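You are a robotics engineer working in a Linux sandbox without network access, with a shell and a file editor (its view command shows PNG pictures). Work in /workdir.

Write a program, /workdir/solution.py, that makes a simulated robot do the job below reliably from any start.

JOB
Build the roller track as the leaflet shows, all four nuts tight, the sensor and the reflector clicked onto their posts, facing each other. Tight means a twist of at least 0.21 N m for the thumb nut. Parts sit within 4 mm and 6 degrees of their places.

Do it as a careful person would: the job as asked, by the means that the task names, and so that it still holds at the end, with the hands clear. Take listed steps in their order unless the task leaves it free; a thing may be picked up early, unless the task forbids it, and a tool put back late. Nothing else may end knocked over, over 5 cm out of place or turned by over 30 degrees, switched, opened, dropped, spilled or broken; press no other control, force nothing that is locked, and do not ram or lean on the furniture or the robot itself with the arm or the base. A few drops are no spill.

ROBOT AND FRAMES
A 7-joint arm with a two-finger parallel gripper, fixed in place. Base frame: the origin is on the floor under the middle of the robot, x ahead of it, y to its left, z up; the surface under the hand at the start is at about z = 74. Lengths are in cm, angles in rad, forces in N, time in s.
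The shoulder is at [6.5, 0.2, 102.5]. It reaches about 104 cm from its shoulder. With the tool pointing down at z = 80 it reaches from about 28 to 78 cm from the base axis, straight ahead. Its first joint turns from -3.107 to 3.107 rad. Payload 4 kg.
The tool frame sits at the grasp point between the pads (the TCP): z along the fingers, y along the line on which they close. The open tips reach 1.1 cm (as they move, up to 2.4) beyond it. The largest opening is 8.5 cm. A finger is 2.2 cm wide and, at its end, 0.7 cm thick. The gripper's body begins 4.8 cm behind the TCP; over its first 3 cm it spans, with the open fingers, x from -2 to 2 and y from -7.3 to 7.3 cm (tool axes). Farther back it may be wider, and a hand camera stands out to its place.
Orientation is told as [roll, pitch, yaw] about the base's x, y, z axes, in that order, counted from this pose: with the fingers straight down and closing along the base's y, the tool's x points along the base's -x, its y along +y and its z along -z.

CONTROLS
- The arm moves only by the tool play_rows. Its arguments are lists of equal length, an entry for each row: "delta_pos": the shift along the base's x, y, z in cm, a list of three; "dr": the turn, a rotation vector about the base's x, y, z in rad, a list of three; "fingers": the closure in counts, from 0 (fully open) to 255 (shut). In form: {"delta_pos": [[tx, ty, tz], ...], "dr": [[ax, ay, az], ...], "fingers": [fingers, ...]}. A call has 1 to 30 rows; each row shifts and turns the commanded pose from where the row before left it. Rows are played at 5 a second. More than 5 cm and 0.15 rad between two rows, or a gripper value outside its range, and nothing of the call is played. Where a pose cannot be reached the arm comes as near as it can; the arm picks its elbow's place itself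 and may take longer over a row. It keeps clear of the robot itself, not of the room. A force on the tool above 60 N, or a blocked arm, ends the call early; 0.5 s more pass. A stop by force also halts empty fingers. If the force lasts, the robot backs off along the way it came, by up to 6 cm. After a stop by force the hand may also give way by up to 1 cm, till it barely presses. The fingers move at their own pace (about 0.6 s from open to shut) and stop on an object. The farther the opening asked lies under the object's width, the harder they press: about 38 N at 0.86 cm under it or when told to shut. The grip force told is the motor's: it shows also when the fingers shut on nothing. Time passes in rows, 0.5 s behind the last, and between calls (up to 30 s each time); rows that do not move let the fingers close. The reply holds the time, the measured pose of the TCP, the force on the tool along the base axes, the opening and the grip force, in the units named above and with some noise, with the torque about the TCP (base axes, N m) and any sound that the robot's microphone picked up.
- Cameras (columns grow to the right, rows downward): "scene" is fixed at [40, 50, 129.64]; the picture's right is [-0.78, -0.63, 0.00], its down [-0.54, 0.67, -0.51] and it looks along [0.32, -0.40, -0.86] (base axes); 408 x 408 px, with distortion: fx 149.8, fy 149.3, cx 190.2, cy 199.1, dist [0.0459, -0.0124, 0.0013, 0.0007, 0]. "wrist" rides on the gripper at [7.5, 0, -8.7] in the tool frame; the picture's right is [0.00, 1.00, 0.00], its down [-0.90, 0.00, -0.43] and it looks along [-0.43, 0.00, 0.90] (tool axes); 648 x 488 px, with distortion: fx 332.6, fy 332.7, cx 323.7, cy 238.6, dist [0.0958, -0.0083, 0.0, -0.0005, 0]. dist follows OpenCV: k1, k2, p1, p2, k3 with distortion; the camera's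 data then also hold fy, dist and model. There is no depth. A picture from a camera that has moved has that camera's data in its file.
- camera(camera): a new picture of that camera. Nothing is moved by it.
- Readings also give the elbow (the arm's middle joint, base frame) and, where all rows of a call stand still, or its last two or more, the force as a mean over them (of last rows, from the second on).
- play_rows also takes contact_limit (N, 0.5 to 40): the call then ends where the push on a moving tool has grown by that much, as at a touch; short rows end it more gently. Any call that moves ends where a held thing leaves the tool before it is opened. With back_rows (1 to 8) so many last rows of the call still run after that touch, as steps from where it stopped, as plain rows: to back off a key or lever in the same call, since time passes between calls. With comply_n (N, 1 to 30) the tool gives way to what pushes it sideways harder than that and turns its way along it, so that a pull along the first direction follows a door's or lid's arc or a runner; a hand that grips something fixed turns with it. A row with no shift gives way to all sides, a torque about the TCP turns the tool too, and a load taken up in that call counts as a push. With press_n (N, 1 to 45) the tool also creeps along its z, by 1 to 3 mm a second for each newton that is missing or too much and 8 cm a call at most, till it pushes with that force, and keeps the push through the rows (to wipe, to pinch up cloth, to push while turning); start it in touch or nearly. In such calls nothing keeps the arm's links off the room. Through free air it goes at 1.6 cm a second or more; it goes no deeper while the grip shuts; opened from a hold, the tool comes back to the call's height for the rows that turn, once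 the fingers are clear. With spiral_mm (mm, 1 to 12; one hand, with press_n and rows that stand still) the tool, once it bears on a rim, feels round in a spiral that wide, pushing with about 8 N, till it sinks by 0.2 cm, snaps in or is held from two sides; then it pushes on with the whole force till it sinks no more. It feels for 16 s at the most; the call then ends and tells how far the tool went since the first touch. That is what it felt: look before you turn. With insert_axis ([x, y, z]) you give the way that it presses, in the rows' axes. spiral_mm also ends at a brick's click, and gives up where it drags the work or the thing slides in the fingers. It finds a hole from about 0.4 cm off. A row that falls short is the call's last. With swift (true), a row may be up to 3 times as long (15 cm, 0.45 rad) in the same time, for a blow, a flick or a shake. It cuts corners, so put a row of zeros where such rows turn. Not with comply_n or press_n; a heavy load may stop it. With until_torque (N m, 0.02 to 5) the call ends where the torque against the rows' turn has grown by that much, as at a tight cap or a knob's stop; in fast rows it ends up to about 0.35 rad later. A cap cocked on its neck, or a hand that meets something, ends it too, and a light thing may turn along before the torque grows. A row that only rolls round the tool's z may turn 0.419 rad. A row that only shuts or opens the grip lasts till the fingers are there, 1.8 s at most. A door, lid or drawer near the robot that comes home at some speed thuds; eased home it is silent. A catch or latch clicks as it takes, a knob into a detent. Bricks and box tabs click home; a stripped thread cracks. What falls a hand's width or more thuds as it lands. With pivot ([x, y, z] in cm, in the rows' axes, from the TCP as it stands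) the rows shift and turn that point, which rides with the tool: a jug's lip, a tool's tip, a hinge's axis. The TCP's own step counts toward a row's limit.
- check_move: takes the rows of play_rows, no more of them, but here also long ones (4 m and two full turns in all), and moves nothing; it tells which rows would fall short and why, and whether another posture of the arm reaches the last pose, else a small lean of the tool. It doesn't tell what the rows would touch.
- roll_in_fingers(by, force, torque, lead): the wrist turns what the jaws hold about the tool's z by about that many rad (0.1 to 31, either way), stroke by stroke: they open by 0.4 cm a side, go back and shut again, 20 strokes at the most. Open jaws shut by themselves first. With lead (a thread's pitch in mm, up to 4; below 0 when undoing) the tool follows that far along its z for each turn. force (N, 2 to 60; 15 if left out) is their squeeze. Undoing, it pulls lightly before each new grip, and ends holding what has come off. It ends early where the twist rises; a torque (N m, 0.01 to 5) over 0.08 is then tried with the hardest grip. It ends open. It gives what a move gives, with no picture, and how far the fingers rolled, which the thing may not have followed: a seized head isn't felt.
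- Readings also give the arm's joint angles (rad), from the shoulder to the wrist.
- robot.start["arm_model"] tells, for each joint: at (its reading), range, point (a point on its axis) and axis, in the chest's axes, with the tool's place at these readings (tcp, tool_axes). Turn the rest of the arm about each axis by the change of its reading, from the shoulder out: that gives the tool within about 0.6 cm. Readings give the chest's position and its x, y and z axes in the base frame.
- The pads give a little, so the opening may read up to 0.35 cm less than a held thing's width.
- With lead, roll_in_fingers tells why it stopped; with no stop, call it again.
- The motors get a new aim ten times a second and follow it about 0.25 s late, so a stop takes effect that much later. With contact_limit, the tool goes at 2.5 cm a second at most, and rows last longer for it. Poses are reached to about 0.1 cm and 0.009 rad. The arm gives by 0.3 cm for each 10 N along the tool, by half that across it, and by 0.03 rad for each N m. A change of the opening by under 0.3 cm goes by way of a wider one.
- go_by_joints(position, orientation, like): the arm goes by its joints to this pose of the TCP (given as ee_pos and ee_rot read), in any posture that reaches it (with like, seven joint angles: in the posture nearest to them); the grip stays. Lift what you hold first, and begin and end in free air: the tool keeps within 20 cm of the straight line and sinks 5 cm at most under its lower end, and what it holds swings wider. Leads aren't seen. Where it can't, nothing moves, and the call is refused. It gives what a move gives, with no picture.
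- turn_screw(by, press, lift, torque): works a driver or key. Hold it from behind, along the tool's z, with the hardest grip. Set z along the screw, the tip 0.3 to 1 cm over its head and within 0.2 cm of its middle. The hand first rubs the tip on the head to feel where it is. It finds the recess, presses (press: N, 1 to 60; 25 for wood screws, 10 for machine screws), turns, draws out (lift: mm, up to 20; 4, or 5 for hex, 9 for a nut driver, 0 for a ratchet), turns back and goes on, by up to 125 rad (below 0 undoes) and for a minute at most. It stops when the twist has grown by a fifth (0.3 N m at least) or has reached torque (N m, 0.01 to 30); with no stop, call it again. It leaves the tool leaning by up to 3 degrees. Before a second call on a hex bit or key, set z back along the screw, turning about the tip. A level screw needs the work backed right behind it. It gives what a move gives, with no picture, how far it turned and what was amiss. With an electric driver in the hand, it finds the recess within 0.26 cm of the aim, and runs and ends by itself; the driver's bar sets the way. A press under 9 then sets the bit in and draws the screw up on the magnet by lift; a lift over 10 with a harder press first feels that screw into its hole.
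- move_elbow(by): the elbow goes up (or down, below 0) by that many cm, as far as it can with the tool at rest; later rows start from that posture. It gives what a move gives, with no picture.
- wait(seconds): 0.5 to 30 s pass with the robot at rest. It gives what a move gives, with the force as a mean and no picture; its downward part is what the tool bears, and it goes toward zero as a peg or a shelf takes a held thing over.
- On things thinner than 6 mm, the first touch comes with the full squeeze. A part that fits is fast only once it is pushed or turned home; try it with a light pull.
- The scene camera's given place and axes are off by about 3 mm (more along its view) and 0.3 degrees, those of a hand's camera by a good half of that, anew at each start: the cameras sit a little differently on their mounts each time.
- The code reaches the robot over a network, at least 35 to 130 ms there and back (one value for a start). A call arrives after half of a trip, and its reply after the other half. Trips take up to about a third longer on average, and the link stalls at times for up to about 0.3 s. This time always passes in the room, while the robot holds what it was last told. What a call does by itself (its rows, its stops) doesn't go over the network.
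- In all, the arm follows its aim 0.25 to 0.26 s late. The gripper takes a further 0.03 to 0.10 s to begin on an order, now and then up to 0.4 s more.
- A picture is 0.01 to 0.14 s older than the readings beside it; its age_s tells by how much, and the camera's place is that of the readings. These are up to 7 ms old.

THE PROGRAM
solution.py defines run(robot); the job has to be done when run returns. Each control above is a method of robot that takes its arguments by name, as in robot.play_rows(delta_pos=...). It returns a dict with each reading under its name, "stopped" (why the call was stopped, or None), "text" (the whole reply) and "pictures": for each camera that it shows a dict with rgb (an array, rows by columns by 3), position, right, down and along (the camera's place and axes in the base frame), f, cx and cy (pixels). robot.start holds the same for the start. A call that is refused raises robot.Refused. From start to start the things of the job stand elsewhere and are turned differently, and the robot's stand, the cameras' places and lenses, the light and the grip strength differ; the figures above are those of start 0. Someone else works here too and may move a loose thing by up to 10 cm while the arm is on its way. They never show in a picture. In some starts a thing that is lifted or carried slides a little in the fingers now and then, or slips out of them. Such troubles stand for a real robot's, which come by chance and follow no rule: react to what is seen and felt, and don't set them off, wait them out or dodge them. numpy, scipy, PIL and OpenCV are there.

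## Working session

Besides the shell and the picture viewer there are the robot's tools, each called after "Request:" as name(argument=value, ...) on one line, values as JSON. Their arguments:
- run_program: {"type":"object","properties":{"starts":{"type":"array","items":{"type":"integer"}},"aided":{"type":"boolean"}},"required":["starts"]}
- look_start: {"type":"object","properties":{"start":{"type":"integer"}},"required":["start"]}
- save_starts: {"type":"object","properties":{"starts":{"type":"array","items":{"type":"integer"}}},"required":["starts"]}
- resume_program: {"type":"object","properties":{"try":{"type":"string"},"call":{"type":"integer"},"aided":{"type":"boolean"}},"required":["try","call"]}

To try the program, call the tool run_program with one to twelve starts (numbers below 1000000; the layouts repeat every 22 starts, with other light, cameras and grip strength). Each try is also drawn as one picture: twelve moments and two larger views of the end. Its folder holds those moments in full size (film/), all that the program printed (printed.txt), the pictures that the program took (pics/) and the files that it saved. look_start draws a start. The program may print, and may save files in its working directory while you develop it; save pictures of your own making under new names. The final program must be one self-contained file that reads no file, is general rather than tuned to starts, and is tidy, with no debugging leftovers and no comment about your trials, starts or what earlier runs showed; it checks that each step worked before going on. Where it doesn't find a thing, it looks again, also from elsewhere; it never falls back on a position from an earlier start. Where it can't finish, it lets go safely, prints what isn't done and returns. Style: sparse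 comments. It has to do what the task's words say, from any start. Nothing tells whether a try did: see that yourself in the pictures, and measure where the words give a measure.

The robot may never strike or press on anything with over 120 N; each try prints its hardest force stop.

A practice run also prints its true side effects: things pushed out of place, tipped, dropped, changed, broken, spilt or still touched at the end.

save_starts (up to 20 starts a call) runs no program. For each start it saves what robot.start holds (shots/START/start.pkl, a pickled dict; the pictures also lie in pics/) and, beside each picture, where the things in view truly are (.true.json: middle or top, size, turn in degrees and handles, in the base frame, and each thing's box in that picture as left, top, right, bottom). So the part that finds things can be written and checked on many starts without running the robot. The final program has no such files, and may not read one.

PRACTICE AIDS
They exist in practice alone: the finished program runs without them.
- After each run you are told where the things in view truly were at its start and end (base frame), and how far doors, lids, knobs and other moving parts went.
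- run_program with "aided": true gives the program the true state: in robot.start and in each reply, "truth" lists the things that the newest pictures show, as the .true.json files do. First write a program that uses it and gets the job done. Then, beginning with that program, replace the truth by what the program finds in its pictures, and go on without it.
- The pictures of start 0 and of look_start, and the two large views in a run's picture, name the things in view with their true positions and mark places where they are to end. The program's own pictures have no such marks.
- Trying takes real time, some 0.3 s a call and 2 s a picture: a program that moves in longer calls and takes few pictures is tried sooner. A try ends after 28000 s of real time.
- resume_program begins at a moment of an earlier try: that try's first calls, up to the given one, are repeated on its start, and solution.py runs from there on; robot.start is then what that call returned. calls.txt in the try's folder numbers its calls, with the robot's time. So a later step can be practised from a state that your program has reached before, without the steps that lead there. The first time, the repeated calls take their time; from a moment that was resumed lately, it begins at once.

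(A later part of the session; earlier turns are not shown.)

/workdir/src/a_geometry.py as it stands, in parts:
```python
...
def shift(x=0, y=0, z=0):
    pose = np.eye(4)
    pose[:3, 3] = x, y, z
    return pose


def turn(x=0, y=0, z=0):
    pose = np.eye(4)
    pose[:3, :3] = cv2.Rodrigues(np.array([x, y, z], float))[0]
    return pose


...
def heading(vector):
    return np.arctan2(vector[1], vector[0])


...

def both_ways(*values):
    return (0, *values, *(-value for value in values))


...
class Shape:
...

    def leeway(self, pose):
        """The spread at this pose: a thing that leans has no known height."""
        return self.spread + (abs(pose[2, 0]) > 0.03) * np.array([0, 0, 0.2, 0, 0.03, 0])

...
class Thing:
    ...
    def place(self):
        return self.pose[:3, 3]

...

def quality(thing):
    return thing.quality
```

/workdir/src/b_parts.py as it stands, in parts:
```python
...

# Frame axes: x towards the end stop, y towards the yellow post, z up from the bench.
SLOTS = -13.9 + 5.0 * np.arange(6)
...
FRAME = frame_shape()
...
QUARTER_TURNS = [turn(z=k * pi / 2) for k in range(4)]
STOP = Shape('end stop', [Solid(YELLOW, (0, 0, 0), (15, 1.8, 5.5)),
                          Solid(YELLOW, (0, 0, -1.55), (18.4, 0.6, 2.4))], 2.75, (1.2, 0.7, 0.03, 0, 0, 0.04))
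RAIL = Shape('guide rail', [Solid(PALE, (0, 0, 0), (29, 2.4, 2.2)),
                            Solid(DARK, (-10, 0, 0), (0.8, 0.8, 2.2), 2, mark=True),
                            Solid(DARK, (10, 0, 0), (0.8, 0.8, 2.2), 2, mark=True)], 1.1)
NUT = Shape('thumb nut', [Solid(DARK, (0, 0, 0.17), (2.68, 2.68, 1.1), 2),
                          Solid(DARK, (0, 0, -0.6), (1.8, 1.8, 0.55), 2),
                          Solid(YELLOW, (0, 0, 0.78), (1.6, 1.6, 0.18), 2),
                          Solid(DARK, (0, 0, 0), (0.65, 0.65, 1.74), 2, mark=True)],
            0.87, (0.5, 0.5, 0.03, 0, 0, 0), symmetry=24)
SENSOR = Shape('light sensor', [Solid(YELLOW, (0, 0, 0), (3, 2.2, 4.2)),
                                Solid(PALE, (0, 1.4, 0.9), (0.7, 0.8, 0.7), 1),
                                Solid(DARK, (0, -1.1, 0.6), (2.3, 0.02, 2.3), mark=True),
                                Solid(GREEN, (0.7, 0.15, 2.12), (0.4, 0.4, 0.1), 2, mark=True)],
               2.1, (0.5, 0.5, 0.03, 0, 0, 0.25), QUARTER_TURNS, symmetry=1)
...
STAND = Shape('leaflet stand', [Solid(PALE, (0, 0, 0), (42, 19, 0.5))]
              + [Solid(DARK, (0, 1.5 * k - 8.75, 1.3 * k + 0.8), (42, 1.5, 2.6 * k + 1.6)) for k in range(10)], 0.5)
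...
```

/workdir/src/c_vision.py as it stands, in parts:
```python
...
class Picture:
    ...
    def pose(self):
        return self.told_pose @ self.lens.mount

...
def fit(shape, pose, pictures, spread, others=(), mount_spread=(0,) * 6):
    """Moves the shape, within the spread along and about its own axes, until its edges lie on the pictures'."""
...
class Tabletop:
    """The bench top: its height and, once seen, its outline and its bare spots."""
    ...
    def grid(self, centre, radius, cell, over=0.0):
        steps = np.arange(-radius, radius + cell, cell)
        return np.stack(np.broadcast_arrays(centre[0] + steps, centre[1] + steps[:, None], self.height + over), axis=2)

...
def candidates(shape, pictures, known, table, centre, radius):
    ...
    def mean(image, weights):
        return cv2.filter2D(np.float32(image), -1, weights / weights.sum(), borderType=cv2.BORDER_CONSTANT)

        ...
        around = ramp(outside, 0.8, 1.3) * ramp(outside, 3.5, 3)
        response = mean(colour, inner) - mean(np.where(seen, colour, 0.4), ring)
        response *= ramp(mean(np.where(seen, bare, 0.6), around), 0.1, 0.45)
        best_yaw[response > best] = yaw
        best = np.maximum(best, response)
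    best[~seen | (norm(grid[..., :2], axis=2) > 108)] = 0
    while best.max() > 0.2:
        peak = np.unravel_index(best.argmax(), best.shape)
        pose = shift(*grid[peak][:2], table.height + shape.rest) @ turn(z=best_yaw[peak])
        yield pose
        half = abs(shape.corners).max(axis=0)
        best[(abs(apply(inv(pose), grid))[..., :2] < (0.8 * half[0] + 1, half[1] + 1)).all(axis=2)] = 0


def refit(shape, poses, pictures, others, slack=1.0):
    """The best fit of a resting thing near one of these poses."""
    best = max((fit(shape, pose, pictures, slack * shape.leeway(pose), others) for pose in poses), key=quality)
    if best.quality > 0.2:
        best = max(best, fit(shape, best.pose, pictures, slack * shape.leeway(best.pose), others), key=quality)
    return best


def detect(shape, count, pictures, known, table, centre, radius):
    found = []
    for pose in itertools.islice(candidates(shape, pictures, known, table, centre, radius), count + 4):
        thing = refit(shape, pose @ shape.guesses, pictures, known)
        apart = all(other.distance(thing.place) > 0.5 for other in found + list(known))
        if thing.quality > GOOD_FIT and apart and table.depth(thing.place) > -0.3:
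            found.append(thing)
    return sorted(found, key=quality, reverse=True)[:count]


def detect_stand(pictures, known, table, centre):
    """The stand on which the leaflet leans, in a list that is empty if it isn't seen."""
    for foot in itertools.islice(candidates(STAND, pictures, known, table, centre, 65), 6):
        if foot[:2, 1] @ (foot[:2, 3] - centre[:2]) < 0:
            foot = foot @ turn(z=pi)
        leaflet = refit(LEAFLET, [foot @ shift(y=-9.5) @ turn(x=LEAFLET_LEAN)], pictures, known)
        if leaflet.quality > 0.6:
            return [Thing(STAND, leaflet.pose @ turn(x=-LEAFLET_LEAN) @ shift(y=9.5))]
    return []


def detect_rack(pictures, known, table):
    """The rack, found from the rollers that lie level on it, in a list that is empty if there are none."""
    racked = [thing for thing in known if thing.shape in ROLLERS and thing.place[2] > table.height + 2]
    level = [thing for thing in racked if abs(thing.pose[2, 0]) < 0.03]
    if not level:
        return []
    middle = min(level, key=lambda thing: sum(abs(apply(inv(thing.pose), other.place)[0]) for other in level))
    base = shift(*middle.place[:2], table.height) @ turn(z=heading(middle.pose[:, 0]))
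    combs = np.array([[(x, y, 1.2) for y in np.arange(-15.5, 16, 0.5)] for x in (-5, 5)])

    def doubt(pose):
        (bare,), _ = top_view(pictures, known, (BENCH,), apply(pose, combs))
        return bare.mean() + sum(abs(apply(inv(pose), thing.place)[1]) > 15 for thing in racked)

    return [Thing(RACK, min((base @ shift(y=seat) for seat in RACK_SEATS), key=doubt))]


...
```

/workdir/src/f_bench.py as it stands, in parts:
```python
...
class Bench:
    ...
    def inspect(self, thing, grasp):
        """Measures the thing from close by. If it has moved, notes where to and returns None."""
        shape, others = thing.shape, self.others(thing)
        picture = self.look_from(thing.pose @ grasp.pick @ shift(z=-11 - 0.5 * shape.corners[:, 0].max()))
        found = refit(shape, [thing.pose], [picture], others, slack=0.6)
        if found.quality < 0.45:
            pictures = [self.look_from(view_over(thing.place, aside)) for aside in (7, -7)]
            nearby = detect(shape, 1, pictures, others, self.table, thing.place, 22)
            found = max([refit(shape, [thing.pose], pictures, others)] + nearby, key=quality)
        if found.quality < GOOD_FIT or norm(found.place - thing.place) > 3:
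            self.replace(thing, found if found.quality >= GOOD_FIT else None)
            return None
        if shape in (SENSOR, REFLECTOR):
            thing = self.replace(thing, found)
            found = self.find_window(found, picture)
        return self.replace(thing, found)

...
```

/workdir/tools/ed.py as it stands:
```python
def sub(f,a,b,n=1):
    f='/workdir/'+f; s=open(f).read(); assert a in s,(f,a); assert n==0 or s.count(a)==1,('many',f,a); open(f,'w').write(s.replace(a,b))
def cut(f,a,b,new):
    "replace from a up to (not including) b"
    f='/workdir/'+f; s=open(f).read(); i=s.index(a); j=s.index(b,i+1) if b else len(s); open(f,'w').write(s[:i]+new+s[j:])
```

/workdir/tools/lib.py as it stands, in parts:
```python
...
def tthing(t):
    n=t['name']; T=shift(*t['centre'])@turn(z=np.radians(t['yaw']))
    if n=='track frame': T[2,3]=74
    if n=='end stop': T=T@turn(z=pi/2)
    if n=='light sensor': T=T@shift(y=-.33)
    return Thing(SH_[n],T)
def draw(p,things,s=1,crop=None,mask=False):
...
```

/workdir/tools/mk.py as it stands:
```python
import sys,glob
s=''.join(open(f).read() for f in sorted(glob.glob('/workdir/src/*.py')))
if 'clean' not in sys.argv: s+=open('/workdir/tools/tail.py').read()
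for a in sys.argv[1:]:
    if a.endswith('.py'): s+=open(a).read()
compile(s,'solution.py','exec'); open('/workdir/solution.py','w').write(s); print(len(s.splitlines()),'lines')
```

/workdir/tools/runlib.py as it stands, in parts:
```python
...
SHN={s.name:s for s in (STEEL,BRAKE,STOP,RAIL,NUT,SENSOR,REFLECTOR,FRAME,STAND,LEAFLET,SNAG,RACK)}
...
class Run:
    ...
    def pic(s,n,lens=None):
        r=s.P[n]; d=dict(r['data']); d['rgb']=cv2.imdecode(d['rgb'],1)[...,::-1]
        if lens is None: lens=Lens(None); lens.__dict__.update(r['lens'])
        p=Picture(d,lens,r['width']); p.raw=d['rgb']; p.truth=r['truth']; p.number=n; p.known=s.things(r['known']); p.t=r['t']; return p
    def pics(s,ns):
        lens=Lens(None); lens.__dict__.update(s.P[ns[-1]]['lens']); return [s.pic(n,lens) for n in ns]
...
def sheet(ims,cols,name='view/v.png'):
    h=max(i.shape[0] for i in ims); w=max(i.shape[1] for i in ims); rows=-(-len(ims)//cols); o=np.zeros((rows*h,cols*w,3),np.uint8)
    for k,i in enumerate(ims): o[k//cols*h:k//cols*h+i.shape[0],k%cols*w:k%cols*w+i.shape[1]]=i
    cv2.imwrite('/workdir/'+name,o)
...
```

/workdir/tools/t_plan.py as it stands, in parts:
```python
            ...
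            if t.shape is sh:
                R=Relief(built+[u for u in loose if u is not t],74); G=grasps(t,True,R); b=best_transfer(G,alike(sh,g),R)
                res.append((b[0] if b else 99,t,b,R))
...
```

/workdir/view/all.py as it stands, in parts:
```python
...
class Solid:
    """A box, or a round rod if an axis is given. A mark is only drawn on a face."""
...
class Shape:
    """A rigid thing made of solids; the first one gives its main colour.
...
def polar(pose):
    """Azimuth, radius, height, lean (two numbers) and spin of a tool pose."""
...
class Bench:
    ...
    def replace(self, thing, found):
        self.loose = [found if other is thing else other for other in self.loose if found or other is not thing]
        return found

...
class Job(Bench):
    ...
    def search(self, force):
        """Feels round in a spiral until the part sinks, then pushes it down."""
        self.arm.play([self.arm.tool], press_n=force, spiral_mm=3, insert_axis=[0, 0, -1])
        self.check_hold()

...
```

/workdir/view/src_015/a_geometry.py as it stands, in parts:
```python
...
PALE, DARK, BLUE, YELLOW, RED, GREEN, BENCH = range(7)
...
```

View /workdir/view/v.png

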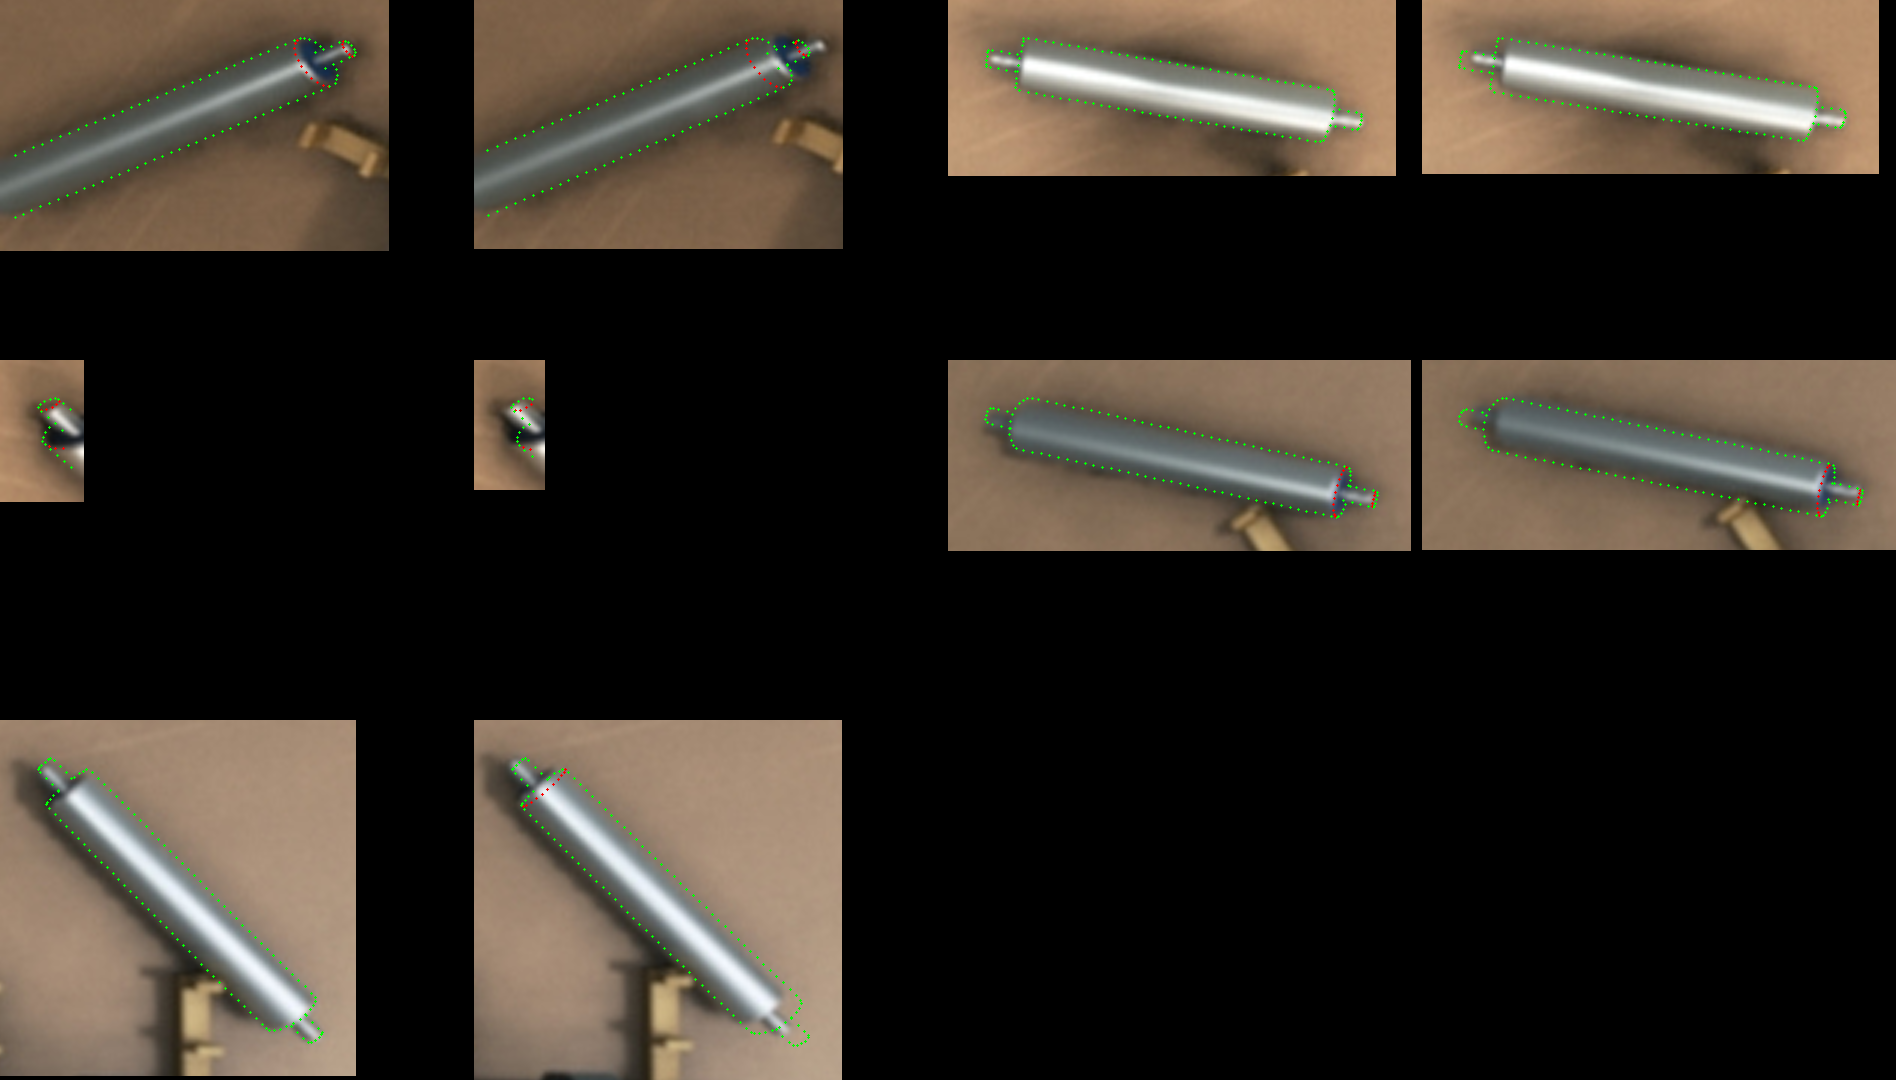

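```bash
cd /workdir/tools && python - <<'E'
from ed import *
sub('src/a_geometry.py','''        return self.spread + (abs(pose[2, 0]) > 0.03) * np.array''','''        return self.spread + leans(pose) * np.array''')
sub('src/a_geometry.py','''def both_ways(''','''def leans(pose):
    return abs(pose[2, 0]) > 0.03


def both_ways(''')
sub('src/a_geometry.py','''    def leeway(self''','''    def guesses_at(self, pose, bench):
        return shift(*pose[:2, 3], bench + self.rest) @ turn(z=heading(pose[:, 0])) @ self.guesses

    def leeway(self''')
sub('src/a_geometry.py','''def quality(thing):
    return thing.quality
''','''def merit(thing):
    """The quality of a fit, less what a leaning pose gains by its freedom alone."""
    return thing.quality - 0.06 * leans(thing.pose)
''')
for f in ('src/c_vision.py','src/f_bench.py'): sub(f,'key=quality','key=merit',0)
sub('src/c_vision.py',"pose @ shape.guesses","shape.guesses_at(pose, table.height)")
sub('src/c_vision.py',"if abs(thing.pose[2, 0]) < 0.03]","if not leans(thing.pose)]")
sub('src/c_vision.py',"pose = shift(*grid[peak][:2], table.height + shape.rest)","pose = shift(*grid[peak])")
sub('src/c_vision.py',"        if foot[:2, 1] @","        foot[2, 3] = table.height + STAND.rest\n        if foot[:2, 1] @")
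sub('src/f_bench.py',"found = refit(shape, [thing.pose], [picture], others, slack=0.6)","guesses = shape.guesses_at(thing.pose, self.table.height)\n        found = refit(shape, guesses, [picture], others, slack=0.6)")
sub('src/f_bench.py',"[refit(shape, [thing.pose], pictures, others)]","[refit(shape, guesses, pictures, others)]")
E
cat > t_insp.py <<'E'
# re-runs the close-up fit of inspect from a slightly wrong pose
from runlib import *
import re
from multiprocessing import Pool
def one(name):
    R=Run(name); out=[]; n=0
    for l in open(R.dir+'/log.txt'):
        m=re.search(r'  pic (\d+)$',l)
        if m: n=int(m[1])
        m=re.search(r'> inspect (.*?) q[\d.]+ (\[.*?\]) yaw (\S+)',l)
        if not m or m[1].split()[-1][:3] not in sys.argv[2]: continue
        p=R.pic(n); sh=SHN[m[1]]; c=np.array(eval(m[2])); T=[(tthing(t),t['tilt']) for t in p.truth if t['name']==sh.name]
        if not T: continue
        t,tilt=min(T,key=lambda t:norm(t[0].place-c))
        if norm(t.place-c)>2.5: continue
        others=[o for o in p.known if norm(o.place-c)>2.5]
        G=sh.guesses_at(shift(*c)@turn(z=np.radians(float(m[3]))),74); F=[refit(sh,[g],[p],others,.6) for g in G]; f=refit(sh,G,[p],others,.6)
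        good=max([merit(x) for x in F if abs(x.place[2]-t.place[2])<.4]+[0]); bad=max([merit(x) for x in F if abs(x.place[2]-t.place[2])>=.4]+[0])
        out.append('%.0f/%.0f%s%s'%(100*good,100*bad,'L'*int(leans(f.pose)),'(%d:%s)'%(n,(f.place-t.place).round(1)) if norm(f.place-t.place)>.3 else ''))
    return name[4:]+' '+' '.join(out)
if __name__=='__main__':
    names=[os.path.basename(d) for a in sys.argv[1].split(',') for d in sorted(glob.glob('/workdir/runs/'+a))]
    with Pool(2) as p:
        for r in p.imap(one,names): print(r,flush=True)
E
OMP_NUM_THREADS=1 timeout 280 python t_insp.py "014*,015*" rol; OMP_NUM_THREADS=1 timeout 280 python t_survey.py "014*1,015*9,015*4,015*8" rol,rai
```

```text
start1 49/42 66/49 61/52 81/69 73/60 88/68 59/50
start5 67/55 70/62 84/72 67/52(27:[-0.1  0.1  0.4]) 86/64 77/60
start0 
start13 78/65 69/58 76/68 72/65 85/64 46/43 53/42
start14 77/68 80/70 79/70 75/66 80/69 83/58
start19 67/56 67/62 66/61 52/48L 54/35 80/69 57/42 60/41 59/41 51/38
start2 81/55 76/65 80/70 76/70 66/49 81/66 62/46
start21 83/69 77/62 86/70 82/69 86/67 65/53
start3 84/70 75/64 82/69 81/65 85/68 71/41 61/51
start4 65/47 79/70 68/58 41/35(30:[0.5 0.1 0.1]) 57/37 76/62
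start6 71/66 73/61 67/54L 78/65 84/61 64/49
start7 65/54 65/57L 66/56 77/63 59/50L 64/53L 62/52L 60/52L 60/49L
start8 72/52 84/69 80/64 85/72 89/70 80/67
start9 79/69 71/56 73/62 60/57 81/59 60/45 59/42
014_1 18s RAI 76 66 STE 61 56 55 54 50(0.9) BRA 72 rack [ 47.3 -14.6] [] mindepth 0.5
015_19 16s RAI 82 78 STE 73 73 72 62 48 BRA 69 rack [ 54.2 -34.9] [54.2, -35.0] mindepth 3.0
015_9 17s RAI 77 43 STE 63 63 61 60 55 BRA 71 rack [ 50.3 -29.4] [50.4, -29.3] mindepth 0.8
015_14 17s RAI 90 78 STE 74 71 70 70 65 BRA 85 rack [ 54.5 -26.4] [] mindepth 1.5
015_4 16s RAI 83 76 STE 74 71 65 61 58 BRA 73 rack [ 59.8 -32.5] [59.7, -32.5] mindepth 2.4
015_8 16s RAI 89 82 STE 74 72 66 64 61 BRA 73 rack [ 46.7 -12.4] [] mindepth 0.5
```

```bash
cd /workdir/tools && cat > t_dims2.py <<'E'
from runlib import *
D=[]
for d in sorted(glob.glob('/workdir/runs/01[45]*')):
    R=Run(os.path.basename(d))
    for f in R.F:
        if f['who'] in('gauge','pick') and f['shape'] in('end stop','reflector'):
            p=R.pic(f['pics'][0]); T=[tthing(t) for t in p.truth if t['name']==f['shape']]
            if T: D.append((f,p,T[0]))
np.set_printoptions(precision=2,suppress=True)
def stop(w,h,l): return Shape('end stop',[Solid(YELLOW,(0,0,0),(l,w,h)),Solid(YELLOW,(0,0,-1.55),(18.4,.6,2.4))],2.75)
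def refl(l,w,h): return Shape('reflector',[Solid(RED,(0,0,0),(l,w,h)),Solid(PALE,(0,.9,.5),(3.15,.02,2.6),mark=True)],2.1)
for mk,a in ((stop,(1.8,5.5,15)),(stop,(1.74,5.5,15)),(stop,(1.74,5.44,14.94)),(stop,(1.7,5.4,14.9)),(refl,(3.6,1.8,4.2)),(refl,(3.52,1.72,4.14)),(refl,(3.5,1.7,4.1))):
    sh=mk(*a)
    for who in('gauge','pick'):
        E=[];Q=[]
        for f,p,t in D:
            if f['shape']==sh.name and f['who']==who:
                n=fit(sh,f['pose'],[p],f['spread']); E.append(p.tool[:3,:3].T@(n.place-t.place)); Q.append(n.quality)
        print(sh.name,a,who,np.mean(E,0),np.std(E,0),np.mean(Q).round(2))
ims=[draw(p,[t],.8) for f,p,t in D if f['who']=='gauge' and f['shape']=='end stop'][:2]+[draw(p,[t],.8) for f,p,t in D if f['who']=='pick' and f['shape']=='end stop'][:1]
sheet(ims,3)
E
OMP_NUM_THREADS=1 python t_dims2.py
```

```text
end stop (1.8, 5.5, 15) gauge [-0.08 -0.01  0.26] [0.1  0.06 0.13] 0.85
end stop (1.8, 5.5, 15) pick [ 0.03  0.   -0.03] [0.1  0.05 0.01] 0.82
end stop (1.74, 5.5, 15) gauge [ 0.01 -0.02  0.05] [0.11 0.05 0.1 ] 0.87
end stop (1.74, 5.5, 15) pick [ 0.03  0.   -0.03] [0.1  0.05 0.01] 0.87
end stop (1.74, 5.44, 14.94) gauge [ 0.01 -0.02  0.01] [0.11 0.05 0.12] 0.88
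end stop (1.74, 5.44, 14.94) pick [ 0.01  0.   -0.03] [0.07 0.05 0.01] 0.9
end stop (1.7, 5.4, 14.9) gauge [ 0.03 -0.01 -0.13] [0.14 0.06 0.11] 0.84
end stop (1.7, 5.4, 14.9) pick [-0.    0.01 -0.03] [0.07 0.06 0.01] 0.85
reflector (3.6, 1.8, 4.2) gauge [-0.22 -0.01  0.24] [0.08 0.06 0.08] 0.89
reflector (3.6, 1.8, 4.2) pick [-0.07 -0.    0.01] [0.06 0.06 0.02] 0.69
reflector (3.52, 1.72, 4.14) gauge [-0.03 -0.01 -0.02] [0.08 0.06 0.08] 0.82
reflector (3.52, 1.72, 4.14) pick [-0.01 -0.01  0.  ] [0.05 0.05 0.01] 0.87
reflector (3.5, 1.7, 4.1) gauge [ 0.02 -0.01 -0.11] [0.07 0.06 0.08] 0.79
reflector (3.5, 1.7, 4.1) pick [-0.01 -0.01  0.  ] [0.06 0.06 0.01] 0.86
```

```bash
cd /workdir/tools && sed -i 's/best_transfer(G,alike(sh,g),R)/best_transfer(G,seatings(sh,g),R)/' t_plan.py && cd .. && OMP_NUM_THREADS=1 PYTHONPATH=tools python tools/t_plan.py "[4,5,13,3,10,21,8]" && cd tools && cat > t_ff.py <<'E'
from runlib import *
for s,ns in ((0,(0,1,2)),(0,(0,1)),(0,(1,2)),(9,(0,1,2)),(9,(0,1))):
    R=Run(f'015_start{s}'); P=R.pics(list(ns)); t0=time.time()
    print(s,[round(polar(p.tool)[0],2) for p in P],[(t.place.round(1).tolist(),round(t.quality,2)) for t in detect(FRAME,3,P,[],Tabletop(74.),P[0].tool[:3,3],60)],[t['centre'] for t in P[0].truth if t['name']=='track frame'],round(time.time()-t0))
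E
OMP_NUM_THREADS=1 python t_ff.py
```

```text
Traceback (most recent call last):
  File "/workdir/tools/t_plan.py", line 1, in <module>
    from lib import *
  File "/workdir/tools/lib.py", line 3, in <module>
    from data import *; from mont import mont
                        ^^^^^^^^^^^^^^^^^^^^^
  File "/workdir/tools/mont.py", line 1, in <module>
    import sys, cv2, numpy as np
ModuleNotFoundError: No module named 'cv2'
python3.13: can't open file '/workdir/t_ff.py': [Errno 2] No such file or directory
```

View /workdir/view/v.png

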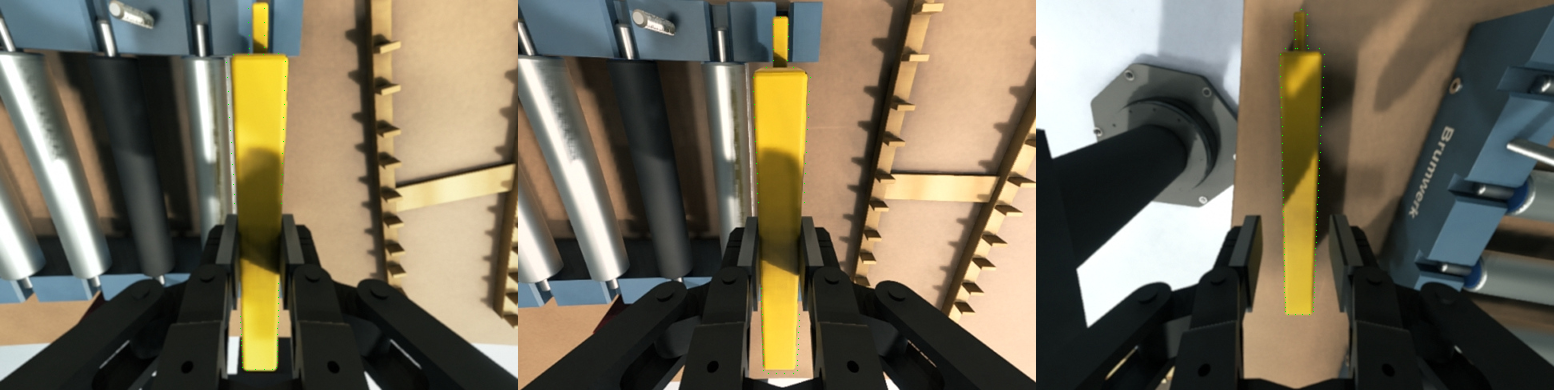

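```bash
cd /workdir/tools && python - <<'E'
from ed import *
sub('src/b_parts.py',"(15, 1.8, 5.5)","(14.94, 1.74, 5.44)")
sub('src/b_parts.py',"(3.6, 1.8, 4.2)","(3.53, 1.73, 4.14)")
sub('src/b_parts.py',"# Frame axes:","# Sizes are a little under true where edges are rounded.\n# Frame axes:")
s=open('t_dims2.py').read()
s=s.replace("('end stop','reflector')","('light sensor','thumb nut','guide rail')")
s=s[:s.index('def stop')]+'''
def sen(e): return Shape('light sensor',[Solid(YELLOW,(0,0,0),(3-e,2.2-e,4.2-e))]+SENSOR.solids[1:],2.1)
def nut(d): return Shape('thumb nut',[Solid(DARK,(0,0,.17),(d,d,1.1),2)]+NUT.solids[1:],.87)
def rail(e): return Shape('guide rail',[Solid(PALE,(0,0,0),(29-e,2.4-e,2.2-e))]+RAIL.solids[1:],1.1)
for mk,a in ((sen,(0,)),(sen,(.05,)),(sen,(.09,)),(nut,(2.68,)),(nut,(2.64,)),(rail,(0,)),(rail,(.03,))):
'''+s[s.index('    sh=mk(*a)'):s.index('ims=[')]
open('t_dims2.py','w').write(s)
E
OMP_NUM_THREADS=1 python t_dims2.py; cd /workdir;  OMP_NUM_THREADS=1 python tools/t_plan.py "[4,5,13,3,10,21,8]"
```

```text
light sensor (0,) gauge [-0.16 -0.03  0.1 ] [0.06 0.06 0.14] 0.59
light sensor (0,) pick [-0.7  -0.19  0.  ] [1.86 0.61 0.01] 0.57
light sensor (0.05,) gauge [-0.07 -0.03 -0.  ] [0.05 0.06 0.11] 0.56
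light sensor (0.05,) pick [-0.66 -0.18  0.  ] [1.87 0.61 0.01] 0.57
light sensor (0.09,) gauge [-0.07 -0.03 -0.02] [0.1  0.08 0.15] 0.58
light sensor (0.09,) pick [-0.66 -0.17  0.  ] [1.87 0.62 0.01] 0.57
thumb nut (2.68,) gauge [-0.82  0.65 -1.66] [11.53 21.25  5.33] 0.59
thumb nut (2.68,) pick [ 9.33 -8.1   6.22] [12.35 21.54  7.07] 0.57
thumb nut (2.64,) gauge [-0.81  0.65 -1.68] [11.51 21.25  5.33] 0.58
thumb nut (2.64,) pick [ 9.33 -8.09  6.22] [12.35 21.54  7.07] 0.54
guide rail (0,) gauge [-2.49  4.41 -4.67] [11.72 11.95  5.18] 0.79
guide rail (0,) pick [3.93 0.71 1.3 ] [10.08 13.29  2.22] 0.88
guide rail (0.03,) gauge [-2.47  4.41 -4.8 ] [11.72 11.95  5.19] 0.81
guide rail (0.03,) pick [3.93 0.71 1.3 ] [10.08 13.29  2.22] 0.87
[ 0.3 60.  90.   0.3 -0.2  2. ] [[ 0.13  0.71  0.    1.38 -0.41  0.94  2.39]] [ 0.13  0.71  0.    1.38 -0.41  0.94  2.39]
4 7s  ro0.4 ro0.7 ro0.4 ro0.9 ro0.4 [rol r83 6.0] st0.1 ra1.3 ra1.7 nu0.0 nu0.0 nu0.2 [nut r78 1.6] re0.4 [sen r80 1.2]
5 10s  ro0.4 ro0.7 ro0.9 ro1.2 ro0.4 ro1.6 st0.1 ra3.6 ra1.3 nu0.4 nu0.2 nu0.0 [nut r78 2.1] re2.9 se0.9
13 8s  ro0.4 ro0.7 ro0.7 ro1.0 ro0.4 [rol r88 9.1] st0.1 ra10.0 ra5.3 nu1.1 nu0.4 nu0.0 [nut r80 2.3] re0.1 se1.0
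3 9s  ro0.4 ro0.7 ro0.7 ro0.8 ro0.4 [rol r85 6.7] st0.1 ra1.7 ra6.5 nu0.0 nu0.0 [nut r85 3.5] [nut r76 1.3] [ref r72 0.3] se0.1
10 7s  ro0.3 ro0.6 ro0.7 ro0.6 ro0.4 ro4.3 st0.1 ra1.3 ra1.8 nu0.0 nu0.0 nu0.0 nu0.0 re0.1 se0.3
21 6s  ro0.4 ro0.7 ro0.7 ro0.4 ro0.4 ro4.9 st0.1 ra2.5 ra7.7 nu0.3 nu0.0 [nut r80 2.3] [nut r87 3.7] re0.6 se2.5
8 7s  ro0.4 ro0.7 ro0.4 ro0.9 ro0.4 ro1.0 st1.5 ra4.9 [rai r86 8.5] nu0.0 nu0.0 [nut r87 4.1] [nut r84 2.8] re1.1 se0.1
```

```bash
cd /workdir/tools && cat > t_ff.py <<'E'
from runlib import *
for s,ns in ((0,(0,1,2)),(0,(0,1)),(0,(1,2)),(9,(0,1,2)),(9,(0,1))):
    R=Run(f'015_start{s}'); P=R.pics(list(ns)); t0=time.time()
    print(s,[round(polar(p.tool)[0],2) for p in P],[(t.place.round(1).tolist(),round(t.quality,2)) for t in detect(FRAME,3,P,[],Tabletop(74.),P[0].tool[:3,3],60)],[t['centre'] for t in P[0].truth if t['name']=='track frame'],round(time.time()-t0))
E
OMP_NUM_THREADS=1 python t_ff.py
```

```text
0 [np.float64(-0.06), np.float64(0.43), np.float64(-0.56)] [([50.9, 6.6, 74.0], 0.72)] [[51.1, 6.2, 78.4]] 20
0 [np.float64(-0.06), np.float64(0.43)] [([50.8, 6.6, 74.0], 0.73)] [[51.1, 6.2, 78.4]] 15
0 [np.float64(0.43), np.float64(-0.56)] [([50.8, 6.5, 74.0], 0.67)] [[51.1, 6.2, 78.4]] 9
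9 [np.float64(-0.18), np.float64(0.32), np.float64(-0.69)] [([50.3, 3.3, 73.9], 0.7)] [[50.3, 3.5, 78.4]] 18
9 [np.float64(-0.18), np.float64(0.32)] [([50.3, 3.3, 73.9], 0.69)] [[50.3, 3.5, 78.4]] 16
```

```bash
cd /workdir/tools && python - <<'E'
from ed import *
sub('src/b_parts.py',"(3, 2.2, 4.2)","(2.96, 2.15, 4.15)")
E
cd .. && python tools/mk.py && python -m pyflakes solution.py 2>/dev/null | head
```

```text
1440 lines
```

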